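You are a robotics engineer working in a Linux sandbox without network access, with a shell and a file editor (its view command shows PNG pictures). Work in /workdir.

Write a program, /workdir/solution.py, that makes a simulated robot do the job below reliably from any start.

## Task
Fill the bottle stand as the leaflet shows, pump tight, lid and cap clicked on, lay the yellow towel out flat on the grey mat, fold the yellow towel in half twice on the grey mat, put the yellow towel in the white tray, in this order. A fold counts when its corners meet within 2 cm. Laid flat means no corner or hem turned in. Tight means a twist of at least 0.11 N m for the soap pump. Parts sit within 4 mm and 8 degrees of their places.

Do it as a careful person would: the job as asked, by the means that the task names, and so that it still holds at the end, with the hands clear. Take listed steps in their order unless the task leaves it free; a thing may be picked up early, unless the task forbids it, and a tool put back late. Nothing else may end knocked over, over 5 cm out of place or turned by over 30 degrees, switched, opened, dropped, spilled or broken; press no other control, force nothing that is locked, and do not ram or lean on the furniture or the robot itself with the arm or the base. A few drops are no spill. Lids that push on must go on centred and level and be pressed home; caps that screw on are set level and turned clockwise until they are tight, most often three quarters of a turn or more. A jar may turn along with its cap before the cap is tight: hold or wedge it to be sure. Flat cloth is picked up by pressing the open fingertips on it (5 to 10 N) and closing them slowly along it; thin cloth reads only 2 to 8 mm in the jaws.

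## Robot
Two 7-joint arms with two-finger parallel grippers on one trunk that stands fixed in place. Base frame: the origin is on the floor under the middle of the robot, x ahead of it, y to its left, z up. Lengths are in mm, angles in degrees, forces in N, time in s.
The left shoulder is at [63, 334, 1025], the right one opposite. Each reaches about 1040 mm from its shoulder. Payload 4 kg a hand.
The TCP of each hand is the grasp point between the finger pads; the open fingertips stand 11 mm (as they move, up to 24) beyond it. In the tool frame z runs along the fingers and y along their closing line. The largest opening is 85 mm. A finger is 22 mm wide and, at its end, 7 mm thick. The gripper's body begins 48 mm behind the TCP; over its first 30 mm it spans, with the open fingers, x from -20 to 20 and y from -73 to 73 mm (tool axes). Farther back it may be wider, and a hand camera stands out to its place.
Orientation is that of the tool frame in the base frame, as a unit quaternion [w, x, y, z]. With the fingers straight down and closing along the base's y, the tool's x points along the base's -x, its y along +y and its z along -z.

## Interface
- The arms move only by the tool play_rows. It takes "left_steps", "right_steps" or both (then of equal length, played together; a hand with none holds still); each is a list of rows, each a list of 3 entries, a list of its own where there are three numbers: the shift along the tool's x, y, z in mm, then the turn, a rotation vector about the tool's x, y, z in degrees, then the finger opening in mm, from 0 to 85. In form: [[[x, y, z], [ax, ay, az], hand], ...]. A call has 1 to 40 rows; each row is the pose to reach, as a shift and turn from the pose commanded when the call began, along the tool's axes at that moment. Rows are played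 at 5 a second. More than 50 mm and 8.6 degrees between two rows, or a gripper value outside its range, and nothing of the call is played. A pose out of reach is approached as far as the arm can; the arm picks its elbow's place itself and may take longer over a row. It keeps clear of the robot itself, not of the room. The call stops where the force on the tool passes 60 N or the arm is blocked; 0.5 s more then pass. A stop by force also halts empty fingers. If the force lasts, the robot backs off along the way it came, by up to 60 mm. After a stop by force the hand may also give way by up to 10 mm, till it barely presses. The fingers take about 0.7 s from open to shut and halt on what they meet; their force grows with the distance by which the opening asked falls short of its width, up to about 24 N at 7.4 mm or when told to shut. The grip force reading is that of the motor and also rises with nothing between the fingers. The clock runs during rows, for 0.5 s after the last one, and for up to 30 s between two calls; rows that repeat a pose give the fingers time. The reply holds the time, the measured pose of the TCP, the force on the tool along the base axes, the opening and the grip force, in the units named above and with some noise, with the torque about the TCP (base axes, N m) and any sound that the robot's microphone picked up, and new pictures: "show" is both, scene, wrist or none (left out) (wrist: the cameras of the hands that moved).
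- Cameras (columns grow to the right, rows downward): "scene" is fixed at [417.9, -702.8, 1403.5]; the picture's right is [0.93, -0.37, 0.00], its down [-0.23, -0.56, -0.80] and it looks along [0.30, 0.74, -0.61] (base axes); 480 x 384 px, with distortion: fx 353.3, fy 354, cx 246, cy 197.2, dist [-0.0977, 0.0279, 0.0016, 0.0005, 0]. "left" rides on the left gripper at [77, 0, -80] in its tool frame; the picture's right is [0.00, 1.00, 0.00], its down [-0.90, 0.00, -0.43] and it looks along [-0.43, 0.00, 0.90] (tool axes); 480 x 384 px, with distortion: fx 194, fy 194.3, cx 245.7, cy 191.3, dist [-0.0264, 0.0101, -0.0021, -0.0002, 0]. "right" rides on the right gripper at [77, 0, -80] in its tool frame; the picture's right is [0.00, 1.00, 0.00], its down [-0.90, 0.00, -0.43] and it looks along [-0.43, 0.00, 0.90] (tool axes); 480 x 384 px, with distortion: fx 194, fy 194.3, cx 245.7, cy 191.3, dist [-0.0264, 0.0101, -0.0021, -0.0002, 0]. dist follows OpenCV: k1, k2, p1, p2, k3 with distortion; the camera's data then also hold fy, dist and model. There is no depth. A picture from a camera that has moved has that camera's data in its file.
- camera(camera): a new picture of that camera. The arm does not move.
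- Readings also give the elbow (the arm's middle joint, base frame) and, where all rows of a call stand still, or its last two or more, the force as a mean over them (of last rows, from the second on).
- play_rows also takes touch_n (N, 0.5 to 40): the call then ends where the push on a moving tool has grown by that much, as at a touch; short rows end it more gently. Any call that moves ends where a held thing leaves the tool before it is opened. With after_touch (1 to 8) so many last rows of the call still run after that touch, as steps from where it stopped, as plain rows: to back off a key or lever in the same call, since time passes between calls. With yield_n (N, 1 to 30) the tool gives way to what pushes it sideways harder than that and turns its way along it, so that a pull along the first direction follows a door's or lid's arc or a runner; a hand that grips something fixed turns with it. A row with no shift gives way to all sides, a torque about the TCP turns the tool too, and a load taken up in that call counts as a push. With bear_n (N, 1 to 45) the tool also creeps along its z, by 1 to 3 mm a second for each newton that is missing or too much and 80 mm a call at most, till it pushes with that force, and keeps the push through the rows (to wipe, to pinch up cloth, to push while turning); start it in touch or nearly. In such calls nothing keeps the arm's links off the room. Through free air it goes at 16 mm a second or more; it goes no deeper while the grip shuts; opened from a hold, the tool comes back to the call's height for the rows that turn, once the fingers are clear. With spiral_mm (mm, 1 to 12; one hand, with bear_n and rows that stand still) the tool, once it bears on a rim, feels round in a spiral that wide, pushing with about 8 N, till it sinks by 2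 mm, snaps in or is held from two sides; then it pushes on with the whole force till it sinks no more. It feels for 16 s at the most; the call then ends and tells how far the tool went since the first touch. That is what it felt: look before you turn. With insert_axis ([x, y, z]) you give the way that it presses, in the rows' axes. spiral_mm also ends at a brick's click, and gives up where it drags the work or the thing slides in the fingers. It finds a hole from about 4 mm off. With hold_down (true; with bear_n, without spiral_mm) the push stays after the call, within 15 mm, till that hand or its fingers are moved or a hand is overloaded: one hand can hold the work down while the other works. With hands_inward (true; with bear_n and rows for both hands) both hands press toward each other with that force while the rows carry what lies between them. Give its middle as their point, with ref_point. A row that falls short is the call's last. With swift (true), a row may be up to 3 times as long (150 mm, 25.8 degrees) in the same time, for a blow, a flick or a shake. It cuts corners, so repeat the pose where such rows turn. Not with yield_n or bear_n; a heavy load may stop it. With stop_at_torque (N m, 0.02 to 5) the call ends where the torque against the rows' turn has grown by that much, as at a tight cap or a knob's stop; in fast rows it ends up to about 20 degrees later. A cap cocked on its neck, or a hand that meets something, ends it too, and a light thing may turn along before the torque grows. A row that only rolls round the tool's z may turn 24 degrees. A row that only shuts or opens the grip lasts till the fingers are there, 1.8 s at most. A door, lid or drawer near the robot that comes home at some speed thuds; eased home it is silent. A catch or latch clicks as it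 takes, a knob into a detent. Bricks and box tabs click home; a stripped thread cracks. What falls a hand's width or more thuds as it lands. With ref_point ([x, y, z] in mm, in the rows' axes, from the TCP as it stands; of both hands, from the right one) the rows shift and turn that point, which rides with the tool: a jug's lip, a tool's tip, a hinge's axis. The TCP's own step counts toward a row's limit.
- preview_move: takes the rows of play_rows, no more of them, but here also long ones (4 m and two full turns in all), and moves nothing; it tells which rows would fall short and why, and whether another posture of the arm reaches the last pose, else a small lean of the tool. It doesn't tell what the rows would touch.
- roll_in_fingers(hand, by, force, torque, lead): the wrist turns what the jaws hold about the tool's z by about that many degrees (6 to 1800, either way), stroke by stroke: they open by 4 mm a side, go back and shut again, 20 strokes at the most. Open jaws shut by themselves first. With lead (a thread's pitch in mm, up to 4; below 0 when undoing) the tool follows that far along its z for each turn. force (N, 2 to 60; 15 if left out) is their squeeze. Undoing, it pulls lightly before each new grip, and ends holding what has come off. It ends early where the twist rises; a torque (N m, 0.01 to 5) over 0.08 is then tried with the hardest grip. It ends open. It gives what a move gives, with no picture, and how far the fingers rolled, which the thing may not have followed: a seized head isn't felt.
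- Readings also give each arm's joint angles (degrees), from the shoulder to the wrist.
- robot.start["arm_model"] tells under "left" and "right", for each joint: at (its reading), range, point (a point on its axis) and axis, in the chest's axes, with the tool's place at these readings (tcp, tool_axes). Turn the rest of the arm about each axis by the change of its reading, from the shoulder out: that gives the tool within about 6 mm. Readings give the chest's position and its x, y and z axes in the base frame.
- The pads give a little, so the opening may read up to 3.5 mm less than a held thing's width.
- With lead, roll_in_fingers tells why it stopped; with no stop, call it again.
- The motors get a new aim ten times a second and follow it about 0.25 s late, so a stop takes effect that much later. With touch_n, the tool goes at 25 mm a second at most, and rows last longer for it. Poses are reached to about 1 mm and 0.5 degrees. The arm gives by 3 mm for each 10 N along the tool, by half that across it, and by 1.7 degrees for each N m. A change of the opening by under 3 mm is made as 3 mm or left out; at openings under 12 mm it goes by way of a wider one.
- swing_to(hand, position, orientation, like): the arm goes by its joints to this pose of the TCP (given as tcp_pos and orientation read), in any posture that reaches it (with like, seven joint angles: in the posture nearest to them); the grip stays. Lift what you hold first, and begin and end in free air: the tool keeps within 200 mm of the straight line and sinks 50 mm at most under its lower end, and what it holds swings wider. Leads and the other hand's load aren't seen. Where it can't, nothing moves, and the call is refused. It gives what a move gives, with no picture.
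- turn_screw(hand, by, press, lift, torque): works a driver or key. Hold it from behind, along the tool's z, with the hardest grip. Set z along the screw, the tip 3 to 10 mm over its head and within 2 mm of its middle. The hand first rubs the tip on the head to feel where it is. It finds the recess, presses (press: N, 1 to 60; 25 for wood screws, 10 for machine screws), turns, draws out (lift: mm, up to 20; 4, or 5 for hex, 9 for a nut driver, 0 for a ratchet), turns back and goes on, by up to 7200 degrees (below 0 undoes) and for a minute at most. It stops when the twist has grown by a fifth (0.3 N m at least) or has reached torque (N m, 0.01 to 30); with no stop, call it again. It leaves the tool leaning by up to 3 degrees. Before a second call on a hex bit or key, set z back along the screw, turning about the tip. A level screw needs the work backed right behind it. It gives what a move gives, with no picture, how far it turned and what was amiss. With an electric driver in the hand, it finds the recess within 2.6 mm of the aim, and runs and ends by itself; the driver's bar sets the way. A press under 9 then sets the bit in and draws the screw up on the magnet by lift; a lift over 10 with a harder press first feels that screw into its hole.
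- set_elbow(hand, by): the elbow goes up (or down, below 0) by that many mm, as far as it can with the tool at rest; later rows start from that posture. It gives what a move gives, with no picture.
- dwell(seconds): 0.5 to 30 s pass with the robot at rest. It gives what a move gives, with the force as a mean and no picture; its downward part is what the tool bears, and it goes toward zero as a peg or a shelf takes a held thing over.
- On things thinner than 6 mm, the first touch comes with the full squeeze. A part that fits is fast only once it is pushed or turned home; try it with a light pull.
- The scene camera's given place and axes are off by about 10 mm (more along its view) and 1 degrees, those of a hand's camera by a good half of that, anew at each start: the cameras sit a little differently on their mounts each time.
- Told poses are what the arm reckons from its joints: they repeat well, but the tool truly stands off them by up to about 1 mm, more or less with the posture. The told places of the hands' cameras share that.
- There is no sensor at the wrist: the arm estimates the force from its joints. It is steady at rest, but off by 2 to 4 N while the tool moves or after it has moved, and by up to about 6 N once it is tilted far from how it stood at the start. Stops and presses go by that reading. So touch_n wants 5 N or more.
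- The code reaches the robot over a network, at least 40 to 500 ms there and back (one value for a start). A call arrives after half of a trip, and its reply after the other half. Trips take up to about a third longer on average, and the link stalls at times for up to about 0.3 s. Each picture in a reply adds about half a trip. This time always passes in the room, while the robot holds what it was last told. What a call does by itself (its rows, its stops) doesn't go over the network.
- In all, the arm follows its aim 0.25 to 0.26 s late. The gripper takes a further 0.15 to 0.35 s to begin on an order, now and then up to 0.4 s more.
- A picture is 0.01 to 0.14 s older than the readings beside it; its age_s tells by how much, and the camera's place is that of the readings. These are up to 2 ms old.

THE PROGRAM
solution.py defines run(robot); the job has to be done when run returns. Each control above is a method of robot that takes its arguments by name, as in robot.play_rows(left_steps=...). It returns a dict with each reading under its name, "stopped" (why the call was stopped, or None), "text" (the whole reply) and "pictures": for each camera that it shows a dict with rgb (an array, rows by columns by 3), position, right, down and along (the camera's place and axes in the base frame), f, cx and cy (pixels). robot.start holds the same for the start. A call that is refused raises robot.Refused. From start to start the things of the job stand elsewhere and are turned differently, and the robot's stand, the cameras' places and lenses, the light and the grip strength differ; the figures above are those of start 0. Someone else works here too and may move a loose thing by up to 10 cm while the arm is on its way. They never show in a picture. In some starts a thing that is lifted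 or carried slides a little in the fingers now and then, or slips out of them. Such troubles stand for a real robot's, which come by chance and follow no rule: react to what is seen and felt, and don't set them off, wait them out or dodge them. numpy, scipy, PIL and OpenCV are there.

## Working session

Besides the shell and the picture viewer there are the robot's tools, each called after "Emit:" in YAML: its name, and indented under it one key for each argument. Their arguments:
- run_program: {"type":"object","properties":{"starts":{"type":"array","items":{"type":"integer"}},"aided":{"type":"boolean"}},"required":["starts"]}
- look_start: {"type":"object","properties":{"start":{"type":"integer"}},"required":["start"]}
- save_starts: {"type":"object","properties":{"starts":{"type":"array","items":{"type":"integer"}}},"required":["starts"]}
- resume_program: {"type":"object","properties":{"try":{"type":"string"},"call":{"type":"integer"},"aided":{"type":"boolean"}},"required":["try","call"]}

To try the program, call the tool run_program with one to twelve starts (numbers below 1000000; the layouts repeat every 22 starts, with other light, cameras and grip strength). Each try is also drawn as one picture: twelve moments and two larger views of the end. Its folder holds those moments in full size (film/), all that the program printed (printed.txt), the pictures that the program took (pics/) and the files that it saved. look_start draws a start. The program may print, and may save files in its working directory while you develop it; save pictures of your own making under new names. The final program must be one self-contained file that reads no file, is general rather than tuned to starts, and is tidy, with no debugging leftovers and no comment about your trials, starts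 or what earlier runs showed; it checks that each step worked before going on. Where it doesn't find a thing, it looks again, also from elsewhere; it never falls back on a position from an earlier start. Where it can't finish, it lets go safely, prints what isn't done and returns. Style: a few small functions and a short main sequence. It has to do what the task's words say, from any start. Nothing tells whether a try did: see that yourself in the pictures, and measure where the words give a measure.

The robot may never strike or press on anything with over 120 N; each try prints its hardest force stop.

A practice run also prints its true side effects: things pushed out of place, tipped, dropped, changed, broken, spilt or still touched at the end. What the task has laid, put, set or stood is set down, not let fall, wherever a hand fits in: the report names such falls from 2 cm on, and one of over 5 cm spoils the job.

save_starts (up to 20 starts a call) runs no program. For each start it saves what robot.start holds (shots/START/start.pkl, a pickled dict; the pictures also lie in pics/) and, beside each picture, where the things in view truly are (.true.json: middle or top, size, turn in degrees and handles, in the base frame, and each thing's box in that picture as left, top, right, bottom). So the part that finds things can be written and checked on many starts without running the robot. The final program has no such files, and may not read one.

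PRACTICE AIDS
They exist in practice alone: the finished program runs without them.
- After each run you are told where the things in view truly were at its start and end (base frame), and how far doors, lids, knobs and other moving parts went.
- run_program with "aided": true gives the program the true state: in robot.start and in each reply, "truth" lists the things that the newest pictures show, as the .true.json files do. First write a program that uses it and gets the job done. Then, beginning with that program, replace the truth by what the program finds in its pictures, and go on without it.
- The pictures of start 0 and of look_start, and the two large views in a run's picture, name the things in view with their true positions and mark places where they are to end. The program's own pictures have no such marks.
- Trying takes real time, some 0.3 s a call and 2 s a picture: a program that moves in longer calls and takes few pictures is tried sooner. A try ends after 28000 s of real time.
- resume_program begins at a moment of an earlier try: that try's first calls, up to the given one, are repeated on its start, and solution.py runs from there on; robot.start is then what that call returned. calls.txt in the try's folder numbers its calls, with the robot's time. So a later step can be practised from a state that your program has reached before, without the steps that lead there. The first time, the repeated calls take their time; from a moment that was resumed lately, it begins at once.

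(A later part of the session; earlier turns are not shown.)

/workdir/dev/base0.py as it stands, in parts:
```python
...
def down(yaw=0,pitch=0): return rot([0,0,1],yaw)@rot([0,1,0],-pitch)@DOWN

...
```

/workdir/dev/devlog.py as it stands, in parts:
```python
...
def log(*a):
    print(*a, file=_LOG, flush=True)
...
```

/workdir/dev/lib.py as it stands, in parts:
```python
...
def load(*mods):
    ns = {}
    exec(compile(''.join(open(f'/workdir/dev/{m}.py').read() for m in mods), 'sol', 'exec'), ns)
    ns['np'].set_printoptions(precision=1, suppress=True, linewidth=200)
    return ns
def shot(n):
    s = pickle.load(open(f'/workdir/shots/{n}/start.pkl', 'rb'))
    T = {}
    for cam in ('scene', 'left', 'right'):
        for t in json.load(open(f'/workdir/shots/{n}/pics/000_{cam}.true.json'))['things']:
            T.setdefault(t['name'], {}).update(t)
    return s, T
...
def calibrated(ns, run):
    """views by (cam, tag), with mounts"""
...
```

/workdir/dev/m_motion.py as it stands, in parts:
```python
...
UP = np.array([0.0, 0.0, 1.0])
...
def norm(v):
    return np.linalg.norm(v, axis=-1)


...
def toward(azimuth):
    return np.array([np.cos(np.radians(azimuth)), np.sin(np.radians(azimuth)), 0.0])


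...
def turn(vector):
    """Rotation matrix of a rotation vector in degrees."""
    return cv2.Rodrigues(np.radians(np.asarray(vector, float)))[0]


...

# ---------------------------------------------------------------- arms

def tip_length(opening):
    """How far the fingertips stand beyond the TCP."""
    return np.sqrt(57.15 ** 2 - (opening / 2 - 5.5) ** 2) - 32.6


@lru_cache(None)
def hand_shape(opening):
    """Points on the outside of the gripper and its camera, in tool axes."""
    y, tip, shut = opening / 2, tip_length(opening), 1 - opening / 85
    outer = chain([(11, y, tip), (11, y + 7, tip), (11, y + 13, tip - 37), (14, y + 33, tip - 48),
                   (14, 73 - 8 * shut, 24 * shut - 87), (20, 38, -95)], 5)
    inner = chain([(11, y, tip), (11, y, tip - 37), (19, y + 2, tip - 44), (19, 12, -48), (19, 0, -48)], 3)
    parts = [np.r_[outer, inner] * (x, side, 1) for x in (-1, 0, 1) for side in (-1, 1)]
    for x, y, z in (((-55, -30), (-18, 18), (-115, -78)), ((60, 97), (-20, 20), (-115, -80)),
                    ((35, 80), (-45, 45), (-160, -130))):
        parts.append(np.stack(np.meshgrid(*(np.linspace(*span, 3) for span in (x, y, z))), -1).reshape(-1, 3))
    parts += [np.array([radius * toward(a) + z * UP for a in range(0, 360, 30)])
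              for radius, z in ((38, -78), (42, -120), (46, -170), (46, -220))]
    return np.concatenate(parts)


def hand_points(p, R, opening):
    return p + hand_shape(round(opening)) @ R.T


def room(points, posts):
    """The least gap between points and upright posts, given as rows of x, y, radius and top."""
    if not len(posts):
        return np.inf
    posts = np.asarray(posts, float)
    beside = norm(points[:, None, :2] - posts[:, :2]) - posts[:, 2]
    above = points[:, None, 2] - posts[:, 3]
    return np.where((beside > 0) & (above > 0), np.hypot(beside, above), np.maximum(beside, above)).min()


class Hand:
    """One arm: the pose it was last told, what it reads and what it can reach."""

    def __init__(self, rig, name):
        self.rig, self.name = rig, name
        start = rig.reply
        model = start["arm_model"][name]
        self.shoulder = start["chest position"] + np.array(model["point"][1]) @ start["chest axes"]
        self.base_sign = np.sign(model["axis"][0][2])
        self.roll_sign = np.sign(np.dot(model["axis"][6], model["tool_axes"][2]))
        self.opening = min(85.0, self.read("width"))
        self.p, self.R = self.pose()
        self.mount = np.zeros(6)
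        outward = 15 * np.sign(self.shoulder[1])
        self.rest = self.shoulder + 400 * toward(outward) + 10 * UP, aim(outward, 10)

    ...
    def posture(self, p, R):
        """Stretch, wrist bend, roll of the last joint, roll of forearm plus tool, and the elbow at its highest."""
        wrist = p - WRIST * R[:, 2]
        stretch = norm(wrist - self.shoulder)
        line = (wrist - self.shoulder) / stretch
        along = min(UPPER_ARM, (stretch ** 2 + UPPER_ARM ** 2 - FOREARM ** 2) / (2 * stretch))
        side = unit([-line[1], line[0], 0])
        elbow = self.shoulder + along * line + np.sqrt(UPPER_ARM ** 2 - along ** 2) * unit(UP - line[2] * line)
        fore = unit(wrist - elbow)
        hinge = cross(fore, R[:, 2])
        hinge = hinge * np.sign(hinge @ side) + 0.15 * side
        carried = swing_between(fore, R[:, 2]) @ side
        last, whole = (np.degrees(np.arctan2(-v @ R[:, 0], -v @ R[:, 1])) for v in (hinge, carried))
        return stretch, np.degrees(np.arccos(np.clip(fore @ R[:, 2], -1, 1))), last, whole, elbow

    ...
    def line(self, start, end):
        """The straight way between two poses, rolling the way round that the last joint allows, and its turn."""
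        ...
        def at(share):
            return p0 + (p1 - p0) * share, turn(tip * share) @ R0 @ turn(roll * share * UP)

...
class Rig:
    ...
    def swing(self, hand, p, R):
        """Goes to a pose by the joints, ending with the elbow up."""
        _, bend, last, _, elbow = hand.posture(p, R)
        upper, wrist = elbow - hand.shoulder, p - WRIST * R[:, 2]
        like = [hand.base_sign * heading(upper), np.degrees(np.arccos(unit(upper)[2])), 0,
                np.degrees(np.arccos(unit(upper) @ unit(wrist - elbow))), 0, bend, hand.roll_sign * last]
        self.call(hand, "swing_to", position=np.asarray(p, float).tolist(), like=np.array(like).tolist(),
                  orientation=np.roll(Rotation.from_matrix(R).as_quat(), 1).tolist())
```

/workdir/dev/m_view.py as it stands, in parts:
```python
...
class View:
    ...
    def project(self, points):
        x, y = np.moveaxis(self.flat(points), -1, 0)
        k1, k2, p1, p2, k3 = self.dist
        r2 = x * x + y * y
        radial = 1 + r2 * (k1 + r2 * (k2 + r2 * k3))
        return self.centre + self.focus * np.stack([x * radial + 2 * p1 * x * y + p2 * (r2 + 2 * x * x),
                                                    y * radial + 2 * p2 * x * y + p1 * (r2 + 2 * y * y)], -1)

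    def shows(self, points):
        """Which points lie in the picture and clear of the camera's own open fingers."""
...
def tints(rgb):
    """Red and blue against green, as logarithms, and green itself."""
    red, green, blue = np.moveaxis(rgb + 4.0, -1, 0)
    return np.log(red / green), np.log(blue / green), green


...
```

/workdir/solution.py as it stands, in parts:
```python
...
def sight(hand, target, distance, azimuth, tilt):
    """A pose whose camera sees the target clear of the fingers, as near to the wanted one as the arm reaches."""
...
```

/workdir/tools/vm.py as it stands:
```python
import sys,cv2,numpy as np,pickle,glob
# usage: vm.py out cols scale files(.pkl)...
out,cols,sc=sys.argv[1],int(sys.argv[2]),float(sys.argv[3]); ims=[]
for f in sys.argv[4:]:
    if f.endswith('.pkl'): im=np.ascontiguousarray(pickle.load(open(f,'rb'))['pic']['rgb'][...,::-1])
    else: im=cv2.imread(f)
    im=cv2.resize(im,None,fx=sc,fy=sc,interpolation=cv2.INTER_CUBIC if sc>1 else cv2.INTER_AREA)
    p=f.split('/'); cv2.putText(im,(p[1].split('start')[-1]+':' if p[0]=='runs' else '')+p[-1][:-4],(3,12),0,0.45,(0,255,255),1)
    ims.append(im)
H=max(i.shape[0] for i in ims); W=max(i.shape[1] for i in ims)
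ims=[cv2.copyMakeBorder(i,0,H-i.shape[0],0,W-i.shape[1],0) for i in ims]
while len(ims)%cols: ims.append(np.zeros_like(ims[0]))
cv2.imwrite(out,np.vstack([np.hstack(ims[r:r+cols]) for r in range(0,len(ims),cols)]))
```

```bash
cd /workdir; python3 - <<'E'
import sys; sys.path.insert(0,'dev')
from lib import *
import numpy as np
for n in range(22):
    s,T=shot(n); m=T['grey mat']; a=np.radians(m['yaw']+90); A=np.array([[np.cos(a),np.sin(a)],[-np.sin(a),np.cos(a)]])
    o=[]
    for k in ('bottle stand','soap bottle','freshener jar','gargle bottle','soap pump','pump holder','vented lid','dosing cap'):
        if k not in T: o.append(k[:4]+' -'); continue
        t=T[k]; p=A@(np.array(t['centre'][:2])-m['top'][:2])
        o.append(f"{k.split()[-1][:3] if k.split()[0] in ('pump','vented','dosing','bottle') or k=='soap pump' else k[:3]}({p[0]:.0f},{p[1]:.0f}|{(t['yaw']-m['yaw']+180)%360-180:.0f}{'/'+str(t['tilt']) if k=='soap pump' else ''})")
    print(n,' '.join(o))
E
```

```text
0 sta(45,323|0) soa(-48,439|-9) fre(-167,382|-165) gar(-98,233|169) pum(-40,357|-64/90) hol(-60,320|0) lid(-82,544|-101) cap(-176,231|22)
1 sta(45,323|0) soa(-79,463|-136) fre(-185,407|38) gar(-56,237|-95) pum(-162,315|-69/90) hol(-60,320|0) lid(-178,515|114) cap(-119,236|99)
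2 sta(45,323|0) soa(-22,527|172) fre(-49,413|-169) gar(-81,237|103) pum(-77,337|61/100) hol(-45,338|12) lid(-169,351|-87) cap(-149,270|-127)
3 sta(45,323|0) soa(-34,553|-173) fre(-168,374|-173) gar(-76,219|-31) pum(-83,325|26/90) hol(-57,321|-3) lid(-158,231|-23) cap(-44,440|-134)
4 sta(45,323|0) soa(-44,405|-1) fre(-111,227|-65) gar(-152,420|3) pum(-91,322|-23/0) hol(-83,319|-23) lid(-91,520|-111) cap(-168,530|55)
5 sta(45,323|0) soa(-78,490|151) fre(-124,401|9) gar(-94,240|14) pum(-207,482|-167/90) hol(-60,320|0) lid(-174,299|7) cap(-176,223|-52)
6 bott - soa(-34,372|85) fre(-13,539|-171) gar(-45,253|23) pum(-133,242|-6/0) pump - lid(-161,335|136) cap(-177,439|10)
7 bott - soa(-180,297|5) fre(-23,517|38) gar(-48,231|-4) pum(-50,378|131/90) pump - lid(-129,493|-148) cap(-166,364|90)
8 bott - soa(-60,408|0) fre(-146,495|-6) gar(-85,251|-12) pum(-228,466|-115/90) pump - lid(-148,408|-51) cap(-179,271|-33)
9 sta(45,323|0) soa(-60,408|0) fre(-161,340|4) gar(-41,236|0) pum(-13,484|-91/90) hol(-60,320|0) lid(-162,263|-164) cap(-123,457|2)
10 bott - soa(-21,542|-78) fre(-121,533|67) gar(-55,238|0) pum(-62,390|-106/90) hol(-63,305|4) lid(-155,341|1) cap(-143,270|-96)
11 sta(45,323|0) soa(14,490|-97) fre(-168,377|-92) gar(-48,267|-94) pum(-120,305|-84/88) hol(-60,336|2) lid(-154,493|-145) cap(-163,222|130)
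12 sta(45,323|0) soa(-158,459|117) fre(-9,538|-47) gar(-40,268|-12) pum(-59,384|-156/100) hol(-59,356|6) lid(-174,322|10) cap(-215,245|-128)
13 bott - soa(18,476|-107) fre(-78,437|17) gar(-186,231|7) pum(-82,290|-110/90) hol(-43,265|-6) lid(-180,313|27) cap(-171,401|22)
14 sta(45,323|0) soa(1,491|60) fre(-113,482|-22) gar(-41,248|3) pum(-74,364|-89/90) hol(-82,341|-5) lid(-171,344|37) cap(-135,251|-139)
15 sta(45,323|0) soa(-67,433|-157) fre(-149,348|2) gar(-37,242|23) pum(-197,423|-140/90) hol(-60,320|0) lid(-222,259|-105) cap(-147,253|34)
16 sta(45,323|0) soa(-69,520|37) fre(-155,374|5) gar(-33,401|8) pum(-66,243|137/97) hol(-60,320|0) lid(-171,495|43) cap(-181,292|-26)
17 sta(45,323|0) soa(-185,473|167) fre(-84,519|-40) gar(-70,235|-11) pum(-75,365|-19/90) hol(-60,320|0) lid(-150,320|0) cap(-135,234|-134)
18 bott - soa(47,478|156) fre(-144,457|-100) gar(-59,242|-6) pum(-160,390|3/90) hol(-100,354|-5) lid(-202,272|114) cap(-127,245|-42)
19 bott - soa(-48,469|-26) fre(-175,410|-6) gar(-44,241|-6) pum(-110,337|86/90) hol(-60,320|0) lid(-190,321|-97) cap(-162,237|-15)
20 sta(45,323|0) soa(-51,548|7) fre(-188,402|-73) gar(-195,232|13) pum(-73,331|32/90) hol(-56,329|0) lid(-94,407|-69) cap(-64,227|111)
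21 bott - soa(-137,426|-66) fre(-152,333|21) gar(56,518|4) pum(-65,404|176/90) pump - lid(-57,250|-33) cap(-135,245|-75)
```

```bash
cd /workdir; python3 tools/vm.py viz/a.png 4 0.8 runs/004_start1/pics/0{02,04,07,09,12,14,17,18}_left.png; cat runs/013_start0/printed.txt | head; cat runs/013_start0/calls.txt | head -5
```

```text
1 8.9 s swing_to
2 16.6 s swing_to
3 19.2 s play_rows
4 19.4 s camera
5 21.6 s play_rows
```

View /workdir/viz/a.png

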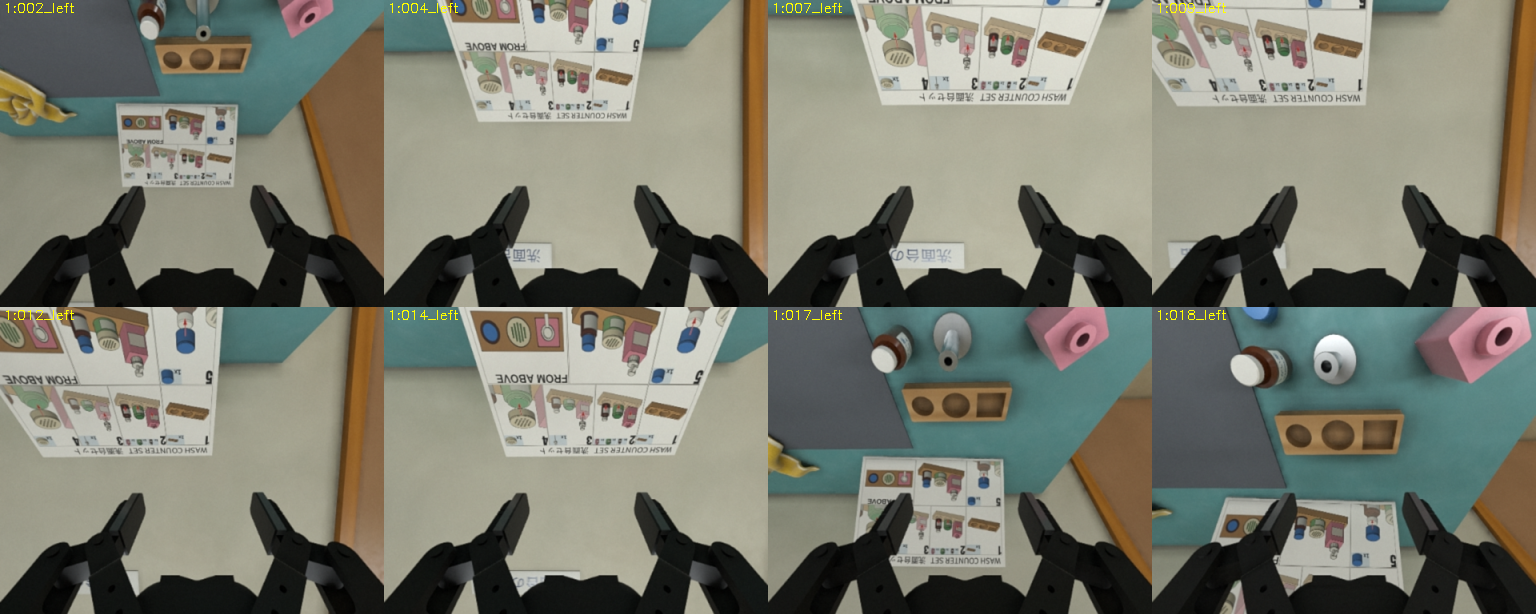

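```bash
cd /workdir
cat > tools/crops.py <<'E'
import sys; sys.path.insert(0,'/workdir/dev')
from lib import *
import cv2
ns=load('m_motion','m_view'); np=ns['np']
def crop(view,c,half,out=300):
    px=view.project(np.array(c,float)); d=np.linalg.norm(view.position-c); h=half/d*194*1.15
    M=np.array([[out/2/h,0,out/2-px[0]*out/2/h],[0,out/2/h,out/2-px[1]*out/2/h]])
    return cv2.warpAffine(view.rgb[...,::-1].clip(0,255).astype(np.uint8),M,(out,out),flags=cv2.INTER_CUBIC),M
if __name__=='__main__':
    rows=[]
    for run,cam in (('013_start0','left'),('013_start4','left'),('013_start13','left'),('013_start18','right')):
        V,T,F=calibrated(ns,run); row=[]
        for part,tag,half in (('soap pump','soap pump top',70),('soap pump','soap pump side',70),('soap pump','sur1',70),('gargle bottle','gargle bottle side',55),('freshener jar','sur2',45),('soap bottle','soap bottle side',65)):
            row.append(crop(V[cam,tag],T[part]['centre'],half,280)[0] if (cam,tag) in V else np.zeros((280,280,3),np.uint8))
        rows.append(np.hstack(row)); print(run,T['soap pump'])
    cv2.imwrite('/workdir/viz/a.png',np.vstack(rows))
E
python3 tools/crops.py
```

```text
013_start0 {'name': 'soap pump', 'centre': [675.0, 447.0, 763.0], 'size': [31.0, 50.0, 122.0], 'yaw': -154.0, 'tilt': 90, 'foot_top_z': [748.0, 779.0]}
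013_start4 {'name': 'soap pump', 'centre': [624.0, 412.0, 811.0], 'size': [31.0, 50.0, 122.0], 'yaw': -113.0, 'tilt': 0, 'foot_top_z': [750.0, 872.0]}
013_start13 {'name': 'soap pump', 'centre': [633.0, 380.0, 752.0], 'size': [31.0, 50.0, 122.0], 'yaw': 160.0, 'tilt': 90, 'foot_top_z': [729.0, 775.0]}
013_start18 {'name': 'soap pump', 'centre': [662.0, -124.0, 752.0], 'size': [31.0, 50.0, 122.0], 'yaw': -132.0, 'tilt': 90, 'foot_top_z': [729.0, 775.0]}
```

View /workdir/viz/a.png

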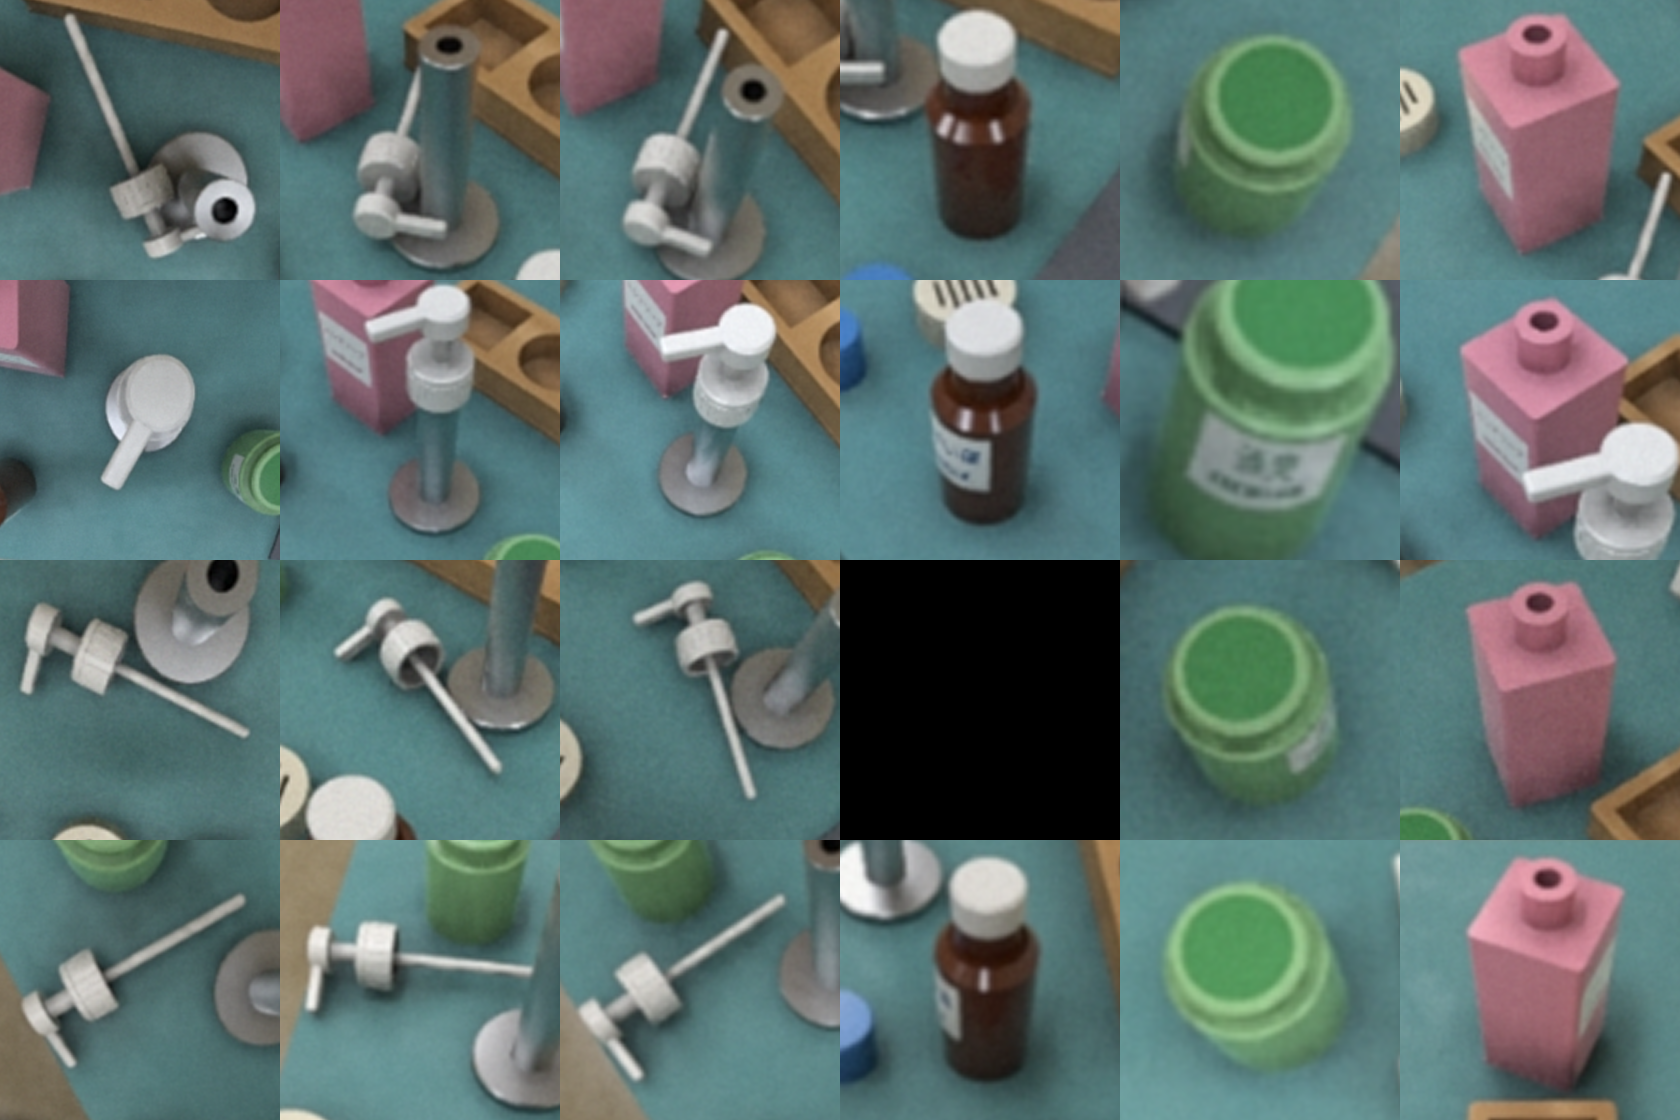

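```bash
cd /workdir; cat > /tmp/col.py <<'E'
import sys; sys.path.insert(0,'/workdir/dev')
from lib import *
import cv2, matplotlib
E
python3 /tmp/col.py; cat > /tmp/col.py <<'E'
import sys; sys.path.insert(0,'/workdir/dev')
from lib import *
import cv2
ns=load('m_motion','m_view'); np=ns['np']; globals().update({k:ns[k] for k in ('tints','toward','UP','View','turn')})
S={}
def drum(r,z0,z1): return np.array([r*toward(a)+z*UP for z in (z0,z1) for a in range(0,360,20)])
def block(x,y,z0,z1): return np.array([(a*x,b*y,z) for a in (-1,1) for b in (-1,1) for z in (z0,z1)])
M={'soap bottle':block(22,22,6,84),'freshener jar':drum(22,6,50),'gargle bottle':drum(16,6,55),'vented lid':drum(22,4,15),'dosing cap':drum(13,4,20),'bottle stand':block(96,30,5,23),'pump holder':drum(7,10,95)}
def add(k,v,pts):
    if not v.shows(pts).all(): return
    m=np.zeros(v.rgb.shape[:2],np.uint8); cv2.fillConvexPoly(m,cv2.convexHull(v.project(pts).round().astype(np.int32)),1)
    px=v.rgb[m>0]
    S.setdefault(k,[]).append(px[np.random.choice(len(px),200)])
for run in ('013_start0','013_start4','013_start13','013_start18'):
    V,T,F=calibrated(ns,run)
    for v in V.values():
        for k,m in M.items():
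            if k in T: add(k,v,np.array([*T[k]['centre'][:2],740])+m@turn(T[k]['yaw']*UP).T)
        add('mat',v,F.at(-60,60)+block(60,60,0,0)); add('table',v,F.at(120,480,-4)+block(20,20,0,0))
        add('gcap',v,np.array([*T['gargle bottle']['centre'][:2],740])+drum(10,80,86))
np.set_printoptions(precision=2)
img=np.full((700,1500,3),255,np.uint8)
for k,px in S.items():
    px=np.concatenate(px); r,b,g=tints(px)
    print(k,len(px),'r',np.percentile(r,[3,10,50,90,97]),'b',np.percentile(b,[3,10,50,90,97]),'g',np.percentile(g,[3,10,50,90,97]))
    for p,x,y,gg in zip(px,r,b,g):
        cv2.circle(img,(int(350+x*250),int(350-y*250)),1,[int(c) for c in p[::-1]],-1)
        cv2.circle(img,(int(1100+x*250),int(690-gg*2.6)),1,[int(c) for c in p[::-1]],-1)
for t in np.arange(-1,1.3,.25):
    for o in (350,1100): cv2.line(img,(int(o+t*250),0),(int(o+t*250),700),(0,0,0) if t==0 else (200,200,200),1)
    cv2.line(img,(0,int(350-t*250)),(700,int(350-t*250)),(0,0,0) if t==0 else (200,200,200),1)
cv2.imwrite('/workdir/viz/a.png',img)
E
python3 /tmp/col.py
```

```text
gargle bottle 10400 r [-0.1  -0.03  0.14  0.54  0.74] b [-0.69 -0.37 -0.09 -0.01  0.01] g [ 21.  31.  55. 201. 218.]
bottle stand 6600 r [0.04 0.19 0.24 0.32 0.35] b [-0.53 -0.46 -0.36 -0.29 -0.07] g [ 51.  60.  94. 139. 152.]
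pump holder 11800 r [-0.37 -0.32 -0.08  0.01  0.06] b [-0.12 -0.06  0.    0.04  0.06] g [ 53.  78. 102. 167. 205.]
mat 6400 r [-0.07 -0.06 -0.04  0.    0.1 ] b [-0.01  0.02  0.06  0.09  0.1 ] g [ 77.  81.  92. 100. 110.]
gcap 9200 r [-0.02 -0.01  0.    0.02  0.03] b [-0.07 -0.04 -0.02  0.01  0.02] g [144.  172.9 212.  235.  248. ]
dosing cap 11000 r [-0.68 -0.63 -0.44 -0.3  -0.2 ] b [0.24 0.28 0.35 0.41 0.43] g [ 59.  72. 129. 156. 175.]
soap bottle 6000 r [-0.    0.27  0.39  0.46  0.54] b [0.02 0.06 0.1  0.15 0.16] g [ 60.    81.   109.   144.   173.03]
freshener jar 9000 r [-0.63 -0.6  -0.35 -0.23 -0.11] b [-0.5  -0.47 -0.35 -0.21 -0.06] g [ 89. 101. 134. 173. 192.]
vented lid 10400 r [-0.03  0.    0.03  0.05  0.14] b [-0.2  -0.15 -0.1  -0.07 -0.04] g [ 62.  96. 185. 217. 231.]
table 5200 r [-0.43 -0.41 -0.38  0.3   0.42] b [-0.03 -0.02  0.01  0.06  0.12] g [ 97. 109. 128. 139. 142.]Traceback (most recent call last):
  File "/tmp/col.py", line 3, in <module>
    import cv2, matplotlib
ModuleNotFoundError: No module named 'matplotlib'
```

View /workdir/viz/a.png

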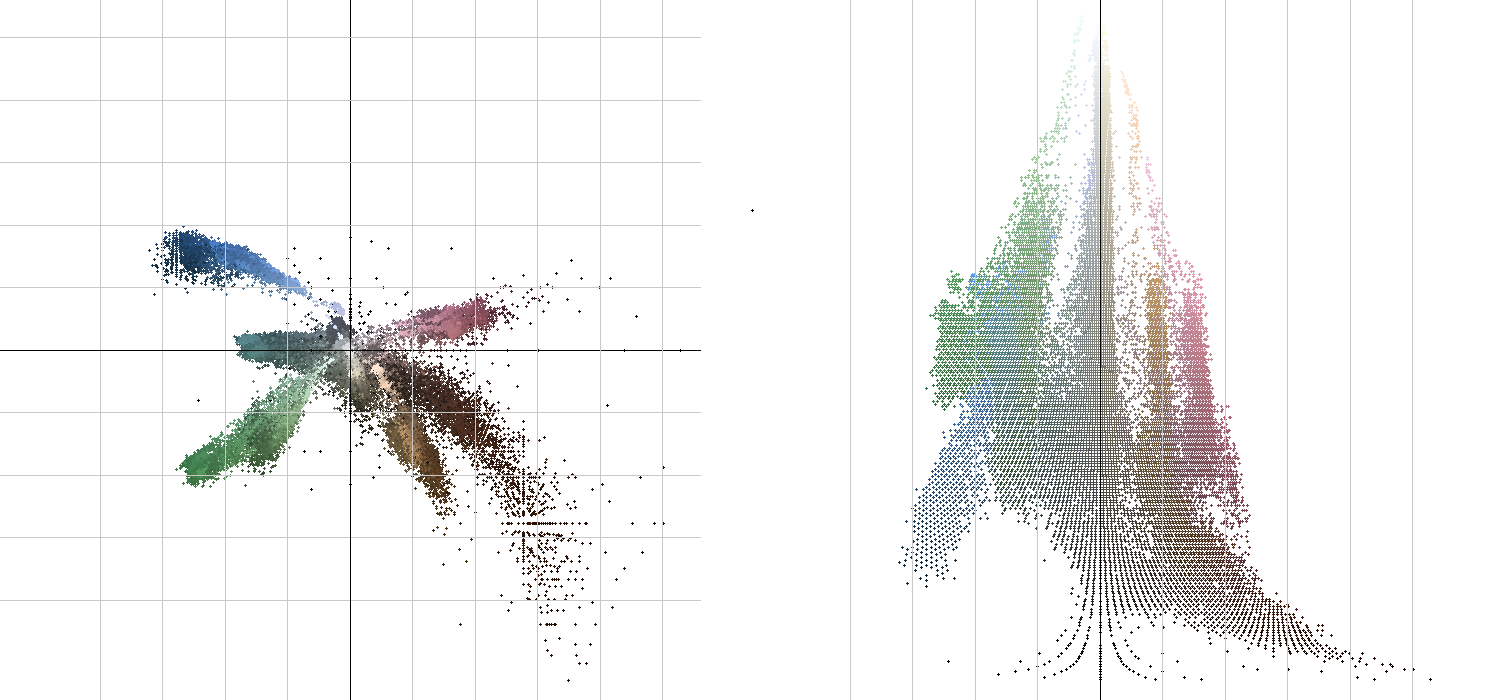

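```bash
cd /workdir; cp dev/m_motion.py dev/old2_motion.py; cp dev/m_view.py dev/old2_view.py
cat > dev/m_geometry.py <<'E'
from functools import lru_cache
from itertools import product

import cv2
import numpy as np
from scipy import ndimage
from scipy.optimize import least_squares
from scipy.spatial import ConvexHull
from scipy.spatial.transform import Rotation

UP = np.array([0.0, 0.0, 1.0])


class Trouble(Exception):
    """A step did not work."""


# ---------------------------------------------------------------- geometry

def norm(v):
    return np.linalg.norm(v, axis=-1)


def unit(v):
    v = np.asarray(v, float)
    return v / np.maximum(norm(v), 1e-9)[..., None]


def cross(a, b):
    return np.array([a[1] * b[2] - a[2] * b[1], a[2] * b[0] - a[0] * b[2], a[0] * b[1] - a[1] * b[0]])


def wrap(angle, period=360.0):
    return (angle + period / 2) % period - period / 2


def angle_between(a, b):
    return np.degrees(np.arctan2(norm(cross(a, b)), a @ b))


def heading(v):
    return np.degrees(np.arctan2(v[1], v[0]))


def toward(azimuth):
    return np.array([np.cos(np.radians(azimuth)), np.sin(np.radians(azimuth)), 0.0])


def at_height(p, z):
    return np.array([p[0], p[1], z], float)


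def level(v):
    """The direction of a vector seen from above."""
    return unit(at_height(v, 0))


def turn(vector):
    """Rotation matrix of a rotation vector in degrees."""
    return cv2.Rodrigues(np.radians(np.asarray(vector, float)))[0]


def turn_of(R):
    return np.degrees(Rotation.from_matrix(R).as_rotvec())


def swing_between(a, b):
    """The smallest rotation that takes one direction to another."""
    return turn(unit(cross(a, b)) * angle_between(a, b))


def lean(azimuth, tilt):
    """The rotation that swings fingers from straight down toward the azimuth."""
    return turn(-tilt * toward(azimuth + 90))


def aim(azimuth, tilt=0.0):
    """Tool axes: camera side toward the azimuth, fingers leaning that way from straight down."""
    return lean(azimuth, tilt) @ turn(azimuth * UP) @ np.diag([1.0, -1.0, -1.0])


def blend(first, second, share):
    return first @ turn(turn_of(first.T @ second) * share)


def chain(corners, count):
    """Points spread along each leg of a broken line."""
    corners = np.asarray(corners, float)
    return np.concatenate([np.linspace(a, b, count) for a, b in zip(corners[:-1], corners[1:])])


def block(xs, ys, zs):
    """The corners of a box."""
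    return np.array(list(product(xs, ys, zs)), float)


def drum(*rings, step=15):
    """Points on rings about the z axis, each given as radius and height."""
    return np.array([radius * toward(a) + z * UP for radius, z in rings for a in range(0, 360, step)])


class Solid:
    """A convex body and the test for its colour."""

    def __init__(self, points, colour=None):
        self.points, self.colour = points, colour
        faces = np.unique(ConvexHull(points).equations.round(3), axis=0)
        self.normals, self.offsets = faces[:, :3], faces[:, 3]

    def gap(self, points):
        return (points @ self.normals.T + self.offsets).max(-1)

    def meets(self, eye, points, margin):
        """Which of the lines from the eye to the points pass through it."""
        rate = (points - eye) @ self.normals.T
        share = (margin - self.normals @ eye - self.offsets) / np.where(abs(rate) > 1e-9, rate, 1e-9)
        return np.where(rate < 0, share, 0).max(-1) < np.where(rate >= 0, share, 1).min(-1, initial=1)


class Body:
    """Solids with a place and axes. Things stand along their z and face their x."""

    def __init__(self, solids, p=None, R=np.eye(3)):
        self.solids, self.p, self.R = solids, p, R

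    def at(self, x, y, z=0.0):
        return self.place(np.stack(np.broadcast_arrays(x, y, z), -1))

    def place(self, points):
        return self.p + points @ self.R.T

    def local(self, points):
        return (points - self.p) @ self.R

    def moved(self, p, R):
        return Body(self.solids, p, R)

    def points(self):
        return self.place(np.concatenate([solid.points for solid in self.solids]))

    def gap(self, points):
        return min(solid.gap(self.local(points)).min() for solid in self.solids)

    def hides(self, eye, points, margin=2.0):
        return np.any([solid.meets(self.local(eye), self.local(points), margin) for solid in self.solids], 0)

    def grid(self, reach, pitch):
        """Points of a square map: rows run along x, columns along y."""
        ticks = np.arange(-reach, reach + pitch / 2, pitch)
        return self.at(ticks[:, None], ticks[None, :])


def frame(origin, azimuth):
    """Level axes at a point."""
    return Body([], np.array(origin, float), turn(azimuth * UP))

E
python3 - <<'E'
s=open('/workdir/dev/old2_motion.py').read()
s=s[s.index('# ---------------------------------------------------------------- arms'):]
a=s.index('@lru_cache(None)\ndef hand_shape'); b=s.index('class Hand:')
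s=s[:a]+'''@lru_cache(None)
def finger_shape(opening):
    """Points on the outside of one finger and of its knuckle, in tool axes."""
    y, tip, shut = opening / 2, tip_length(opening), 1 - opening / 85
    finger = chain([(11, y, tip - 40), (11, y, tip), (11, y + 7, tip), (11, y + 13, tip - 40)], 5)
    knuckle = chain([(19, 0, -48), (19, 12, -48), (19, y + 2, tip - 44), (11, y + 13, tip - 37), (14, y + 33, tip - 48),
                     (14, 73 - 8 * shut, 24 * shut - 87), (20, 38, -95)], 4)
    return [np.concatenate([part * (x, 1, 1) for x in (-1, 0, 1)]) for part in (finger, knuckle)]


@lru_cache(None)
def hand_shape(opening):
    """Points on the outside of the gripper and its camera, in tool axes."""
    parts = [part * (1, side, 1) for part in finger_shape(opening) for side in (-1, 1)]
    for spans in (((-55, -30), (-18, 18), (-115, -78)), ((60, 97), (-20, 20), (-115, -80)), ((35, 80), (-45, 45), (-160, -130))):
        parts.append(block(*(np.linspace(*span, 4) for span in spans)))
    return np.concatenate([*parts, drum((38, -78), (42, -120), (46, -170), (46, -220), step=30)])


@lru_cache(None)
def finger_solids(opening):
    return [Solid(part * (1, side, 1)) for part in finger_shape(opening) for side in (-1, 1)]


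def hand_points(p, R, opening):
    return p + hand_shape(round(opening)) @ R.T


'''+s[b:]
s=s.replace('''# ---------------------------------------------------------------- arms

''','''
# ---------------------------------------------------------------- arms

UPPER_ARM, FOREARM, WRIST = 420.8, 314.4, 309.5


''')
s=s.replace("        self.mount = np.zeros(6)\n","        self.mount, self.gain = np.zeros(6), np.ones(3)\n")
s=s.replace("np.degrees(np.arccos(np.clip(fore @ R[:, 2], -1, 1)))","angle_between(fore, R[:, 2])")
s=s.replace('''np.degrees(np.arccos(unit(upper)[2])), 0,
                np.degrees(np.arccos(unit(upper) @ unit(wrist - elbow))), 0,''','''angle_between(upper, UP), 0, angle_between(upper, wrist - elbow),
                0,''')
open('/workdir/dev/m_motion.py','w').write(s)
E
cat > dev/m_view.py <<'E'


# ---------------------------------------------------------------- pictures

def colour(hues=(0, 360), chromas=(0, 9), greens=(0, 999)):
    """A test for pixels, by hue and chroma of red and blue against green, and by the green itself."""
    def test(rgb):
        red, green, blue = np.moveaxis(rgb + 4.0, -1, 0)
        x, y = np.log(red / green), np.log(blue / green)
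        chroma = np.hypot(x, y)
        return (((np.degrees(np.arctan2(y, x)) - hues[0]) % 360 <= hues[1] - hues[0])
                & (chroma >= chromas[0]) & (chroma < chromas[1]) & (green > greens[0]) & (green < greens[1]))
    return test


TEAL = colour((155, 205), (0.19, 0.6), (40, 999))
GREY = colour(chromas=(0, 0.2), greens=(0, 150))
PINK = colour((-15, 40), (0.2, 9), (45, 999))
GREEN = colour((205, 265), (0.2, 9), (45, 999))
BLUE = colour((115, 160), (0.22, 9), (30, 999))
WOOD = colour((285, 320), (0.3, 9), (45, 999))
BROWN = colour((295, 365), (0.15, 9), (0, 65))
WHITE = colour(chromas=(0, 0.17), greens=(115, 999))
STEEL = colour(chromas=(0, 0.2), greens=(60, 999))
BLACK = colour(greens=(0, 55))
MAT_GREY = np.array([88.0, 90.0, 95.0])


class View:
    """A picture, with the place and lens of its camera and the fingers that stand in it."""

    def __init__(self, picture, hand=None):
        self.rgb = (picture["rgb"] * (hand.gain if hand else 1.0)).astype(np.float32)
        self.told = np.array(picture["position"], float), np.array([picture[k] for k in ("right", "down", "along")], float).T
        self.focus = np.array([picture["f"], picture["fy"]])
        self.centre = np.array([picture["cx"], picture["cy"]])
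        self.dist = np.array(picture["dist"], float)
        self.fingers = hand and Body(finger_solids(int(np.clip(hand.read("width"), 0, 85))), *hand.pose())
        self.mounted(hand.mount if hand else np.zeros(6))

    def mounted(self, mount):
        """Corrects the camera's place by a shift and a turn in its own axes."""
        position, axes = self.told
        self.position, self.axes = position + axes @ mount[:3], axes @ turn(mount[3:])
        return self

    def project(self, points):
        local = (points - self.position) @ self.axes
        x, y = np.moveaxis(np.clip(local[..., :2] / np.maximum(local[..., 2:], 1.0), -1.6, 1.6), -1, 0)
        k1, k2, p1, p2, k3 = self.dist
        r2 = x * x + y * y
        radial = 1 + r2 * (k1 + r2 * (k2 + r2 * k3))
        return self.centre + self.focus * np.stack([x * radial + 2 * p1 * x * y + p2 * (r2 + 2 * x * x),
                                                    y * radial + 2 * p2 * x * y + p1 * (r2 + 2 * y * y)], -1)

    def inside(self, pixels):
        return ((pixels > 1) & (pixels < np.array(self.rgb.shape[1::-1]) - 2)).all(-1)

    def shows(self, points, others=()):
        """Which points lie in the picture, hidden neither by the fingers nor by other bodies."""
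        shown = self.inside(self.project(points))
        for body in filter(None, [self.fingers, *others]):
            shown &= ~body.hides(self.position, points)
        return shown

    def read(self, pixels):
        return np.stack([ndimage.map_coordinates(self.rgb[..., c], [pixels[..., 1], pixels[..., 0]], order=1, mode="nearest")
                         for c in range(3)], -1)

    def colours(self, points):
        return self.read(self.project(points))

    def votes(self, points, tests):
        """For a great many points and each colour test: 1 for, 0 against, NaN where the point is out of sight."""
        clear = np.zeros(self.rgb.shape[:2], np.float32)
        for solid in self.fingers.solids if self.fingers else []:
            hull = cv2.convexHull(self.project(self.fingers.place(solid.points)).astype(np.int32))
            cv2.fillConvexPoly(clear, hull, float("nan"))
        clear[[0, -1]] = clear[:, [0, -1]] = np.nan
        column, row = np.moveaxis(np.clip(self.project(points).round().astype(int), 0, np.array(clear.shape[::-1]) - 1), -1, 0)
        return np.array([(test(self.rgb) + clear)[row, column] for test in tests])


def agreed(views, points, tests):
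    """For each test, the share of the views that see its colour at each point."""
    votes = np.array([view.votes(points, tests) for view in views])
    return np.nansum(votes, 0) / np.maximum(np.isfinite(votes).sum(0), min(2, len(views)))


def outline(body, solid, view, others):
    """Points of a solid, in its own axes, that the view should see on the body's outline, and their tangents."""
    pixels = view.project(body.place(solid.points))
    ring = cv2.convexHull(pixels.astype(np.float32), returnPoints=False)[:, 0]
    ring = np.r_[ring, ring[0]]
    run = np.r_[0, np.cumsum(norm(np.diff(pixels[ring], axis=0)))]
    ticks = np.linspace(0, run[-1], int(np.clip(run[-1] / 2.5, 8, 120)), endpoint=False) + 1
    points, ahead = (np.stack([np.interp(ticks + shift, run, c) for c in solid.points[ring].T], -1) for shift in (0, 0.3))
    eye = body.local(view.position)
    keep = view.shows(body.place(points), others)
    for other in body.solids:
        if other is not solid:
            keep &= ~other.meets(eye, 2 * points - eye if other.colour is solid.colour else points, 0.7)
    return points[keep], unit(ahead - points)[keep]


def find_edges(view, points, tangents, reach, test):
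    """Near each point of an outline, the pixel where the inner colour ends, the outward direction, and whether it does."""
    pixels = view.project(points)
    along = unit(view.project(points + 0.1 * tangents) - pixels)
    outward = np.stack([along[:, 1], -along[:, 0]], -1)
    offsets = np.arange(-reach - 2.5, reach + 2.75, 0.5)
    profile = sum(view.read(pixels[:, None] + offsets[:, None] * outward[:, None] + shift * along[:, None])
                  for shift in (-1, 0, 1)) / 3
    like = test(profile)
    steps = norm(profile[:, 6:-2] - profile[:, 2:-6])
    ends = like[:, 1:-7] & ~like[:, 8:]
    peaks = ends[:, 1:-1] & (steps[:, 1:-1] >= np.maximum(steps[:, :-2], steps[:, 2:]))
    best = (peaks * steps[:, 1:-1] / (1 + (offsets[5:-5] / reach) ** 2)).argmax(1)
    before, peak, after = (steps[np.arange(len(best)), best + k] for k in range(3))
    offset = offsets[best + 5] + 0.25 * (after - before) / np.maximum(2 * peak - before - after, 1e-6)
    return pixels + offset[:, None] * outward, outward, peaks.any(1)


def fit(body, views, spread, others=(), reaches=(6, 3, 2)):
    """Moves a body till its outline lies on edges; tells how much of it does, and the error of the camera's mount.

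    The spread tells how far it may be off: shift and turn in the base frame, then, if wanted, those of the mount.
    """
    spread, values = np.array(spread, float), np.zeros(len(spread))
    p, R = body.p, body.R

    def pose(values):
        body.p, body.R = p + values[:3], turn(values[3:6]) @ R
        for view in views if len(values) > 6 else []:
            view.mounted(values[6:])

    def gaps(values):
        pose(values)
        return np.concatenate([[]] + [((view.project(body.place(points[good])) - pixels[good]) * outward[good]).sum(1)
                                      for view, points, pixels, outward, good in edges])

    for reach in reaches:
        edges = []
        for view, solid in product(views, body.solids):
            points, tangents = outline(body, solid, view, others)
            if len(points):
                edges.append((view, points, *find_edges(view, body.place(points), tangents @ body.R.T, reach, solid.colour)))
        values = least_squares(lambda v: np.r_[gaps(v), v / spread], values, loss="cauchy", f_scale=max(0.5, reach / 4),
                               x_scale=spread, max_nfev=8).x
    return (abs(gaps(values)) < 1).sum() / max(20, sum(len(points) for _, points, *_ in edges)), values[6:]
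E
cat > dev/lib.py <<'E'
import glob, json, pickle, sys, os, types
import numpy as np
from scipy.spatial.transform import Rotation
def load(*mods):
    ns = {}
    exec(compile(''.join(open(f'/workdir/dev/m_{m}.py').read() for m in mods), 'sol', 'exec'), ns)
    np.set_printoptions(precision=1, suppress=True, linewidth=200)
    return ns
def shot(n):
    s = pickle.load(open(f'/workdir/shots/{n}/start.pkl', 'rb'))
    T = {}
    for cam in ('scene', 'left', 'right'):
        for t in json.load(open(f'/workdir/shots/{n}/pics/000_{cam}.true.json'))['things']:
            T.setdefault(t['name'], {}).update(t)
    return s, T
def pics(run):
    out = {}
    for l in open(f'/workdir/runs/{run}/log.txt'):
        if l.startswith('PIC'):
            _, n, cam, tag = l.rstrip().split(' ', 3)
            out[cam, tag] = f'/workdir/runs/{run}/v/{int(n):03d}_{cam}.pkl'
    return out
def pk(f): return pickle.load(open(f, 'rb'))
class FakeHand:
    def __init__(s, name, state, mount=np.zeros(6), gain=np.ones(3)): s.name, s.state, s.mount, s.gain = name, state, mount, gain
    def read(s, w): return np.array(s.state[f'{s.name}_{w}'], float)
    def pose(s): return s.read('tcp_pos'), Rotation.from_quat(np.roll(s.read('orientation'), -1)).as_matrix()
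def view_of(ns, f, mount=np.zeros(6), gain=np.ones(3)):
    d = pk(f); v = ns['View'](d['pic'], None if d['cam'] == 'scene' else FakeHand(d['cam'], d['state'], mount, gain)); v.truth = d['truth']; v.file = f
    return v
E
cat > /tmp/cal.py <<'E'
import sys,time; sys.path.insert(0,'/workdir/dev')
from lib import *
ns=load('geometry','motion','view'); globals().update(ns)
out={}
for run in ('013_start0','013_start4','013_start13','013_start18'):
    P=pics(run); T=pk(f'/workdir/runs/{run}/T.pkl'); m=T['grey mat']
    for cam in ('left','right'):
        vs=[view_of(ns,f) for k,f in P.items() if k[0]==cam and k[1].startswith('cal')]
        if not vs: continue
        for sz in (5,0.01):
            t=time.time()
            mat=Body([Solid(block((-190,190),(-190,190),(-4,0)),GREY)],np.array(m['top'])+[8,-8,0],turn((m['yaw']+92)*UP))
            for v in vs: v.mounted(np.zeros(6))
            seen,mount=fit(mat,vs,[20,20,sz,.01,.01,3,6,6,6,.6,.6,.6],reaches=(20,8,3,2))
            print(run,cam,f'{seen:.2f}',mat.p-m['top'],f"{heading(mat.R[:,0])-m['yaw']-90:.2f}",np.round(mount,2).tolist(),f'{time.time()-t:.1f}s')
        g=MAT_GREY/np.median(np.concatenate([v.colours(mat.grid(150,30)).reshape(-1,3) for v in vs]),0)
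        out[run,cam]=mount,g
print({k:np.round(v[1],2).tolist() for k,v in out.items()})
pickle.dump(out,open('/workdir/runs/013_cal.pkl','wb'))
E
python3 /tmp/cal.py
```

```text
013_start0 left 0.92 [0.8 0.8 0.3] 0.16 [5.24, 3.87, 1.86, -0.33, 0.17, -0.28] 0.3s
013_start0 left 0.92 [0.8 0.8 0. ] 0.17 [5.24, 3.69, 2.13, -0.35, 0.17, -0.29] 0.3s
013_start0 right 0.90 [-0.3 -0.6 -2.1] 0.12 [-0.44, 2.64, -4.44, 0.34, 0.42, -0.95] 0.3s
013_start0 right 0.89 [-0.5 -0.6 -0. ] 0.16 [-0.31, 3.62, -6.32, 0.42, 0.41, -1.0] 0.3s
013_start4 left 0.92 [ 0.3 -1.1  0.5] -0.14 [-2.11, -5.55, 12.12, -0.77, 0.43, 0.41] 0.3s
013_start4 left 0.92 [ 0.4 -1.1  0. ] -0.12 [-2.07, -5.79, 12.58, -0.79, 0.43, 0.4] 0.3s
013_start4 right 0.89 [ 0.8 -0.9 -1.4] 0.06 [7.51, -3.67, -0.14, 0.04, 0.23, -0.49] 0.3s
013_start4 right 0.89 [ 0.7 -0.9 -0. ] 0.10 [7.58, -3.06, -1.38, 0.09, 0.22, -0.53] 0.3s
013_start13 left 0.89 [ 2.5  1.5 -2.7] 0.10 [3.89, -5.39, -2.11, -0.16, 0.68, -0.03] 0.4s
013_start13 left 0.92 [ 2.   1.5 -0. ] 0.10 [4.63, -4.41, -4.55, -0.1, 0.61, -0.04] 0.3s
013_start13 right 0.76 [ 0.9  0.2 -0.7] 0.07 [-5.29, -2.27, 1.2, -0.14, 0.23, 0.39] 0.4s
013_start13 right 0.76 [ 0.8  0.2 -0. ] 0.10 [-5.19, -2.03, 0.57, -0.13, 0.22, 0.36] 0.4s
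013_start18 right 0.87 [ 0.8 -0.   0.4] 0.15 [0.46, -1.58, 0.96, -0.66, 0.58, -0.48] 0.3s
013_start18 right 0.87 [ 0.8 -0.   0. ] 0.13 [0.41, -1.75, 1.31, -0.67, 0.58, -0.47] 0.3s
{('013_start0', 'left'): [1.1, 1.08, 1.07], ('013_start0', 'right'): [1.01, 0.99, 0.97], ('013_start4', 'left'): [1.11, 1.06, 1.02], ('013_start4', 'right'): [1.07, 1.05, 1.03], ('013_start13', 'left'): [1.09, 1.07, 1.07], ('013_start13', 'right'): [0.87, 0.98, 1.04], ('013_start18', 'right'): [0.99, 0.99, 0.99]}
```

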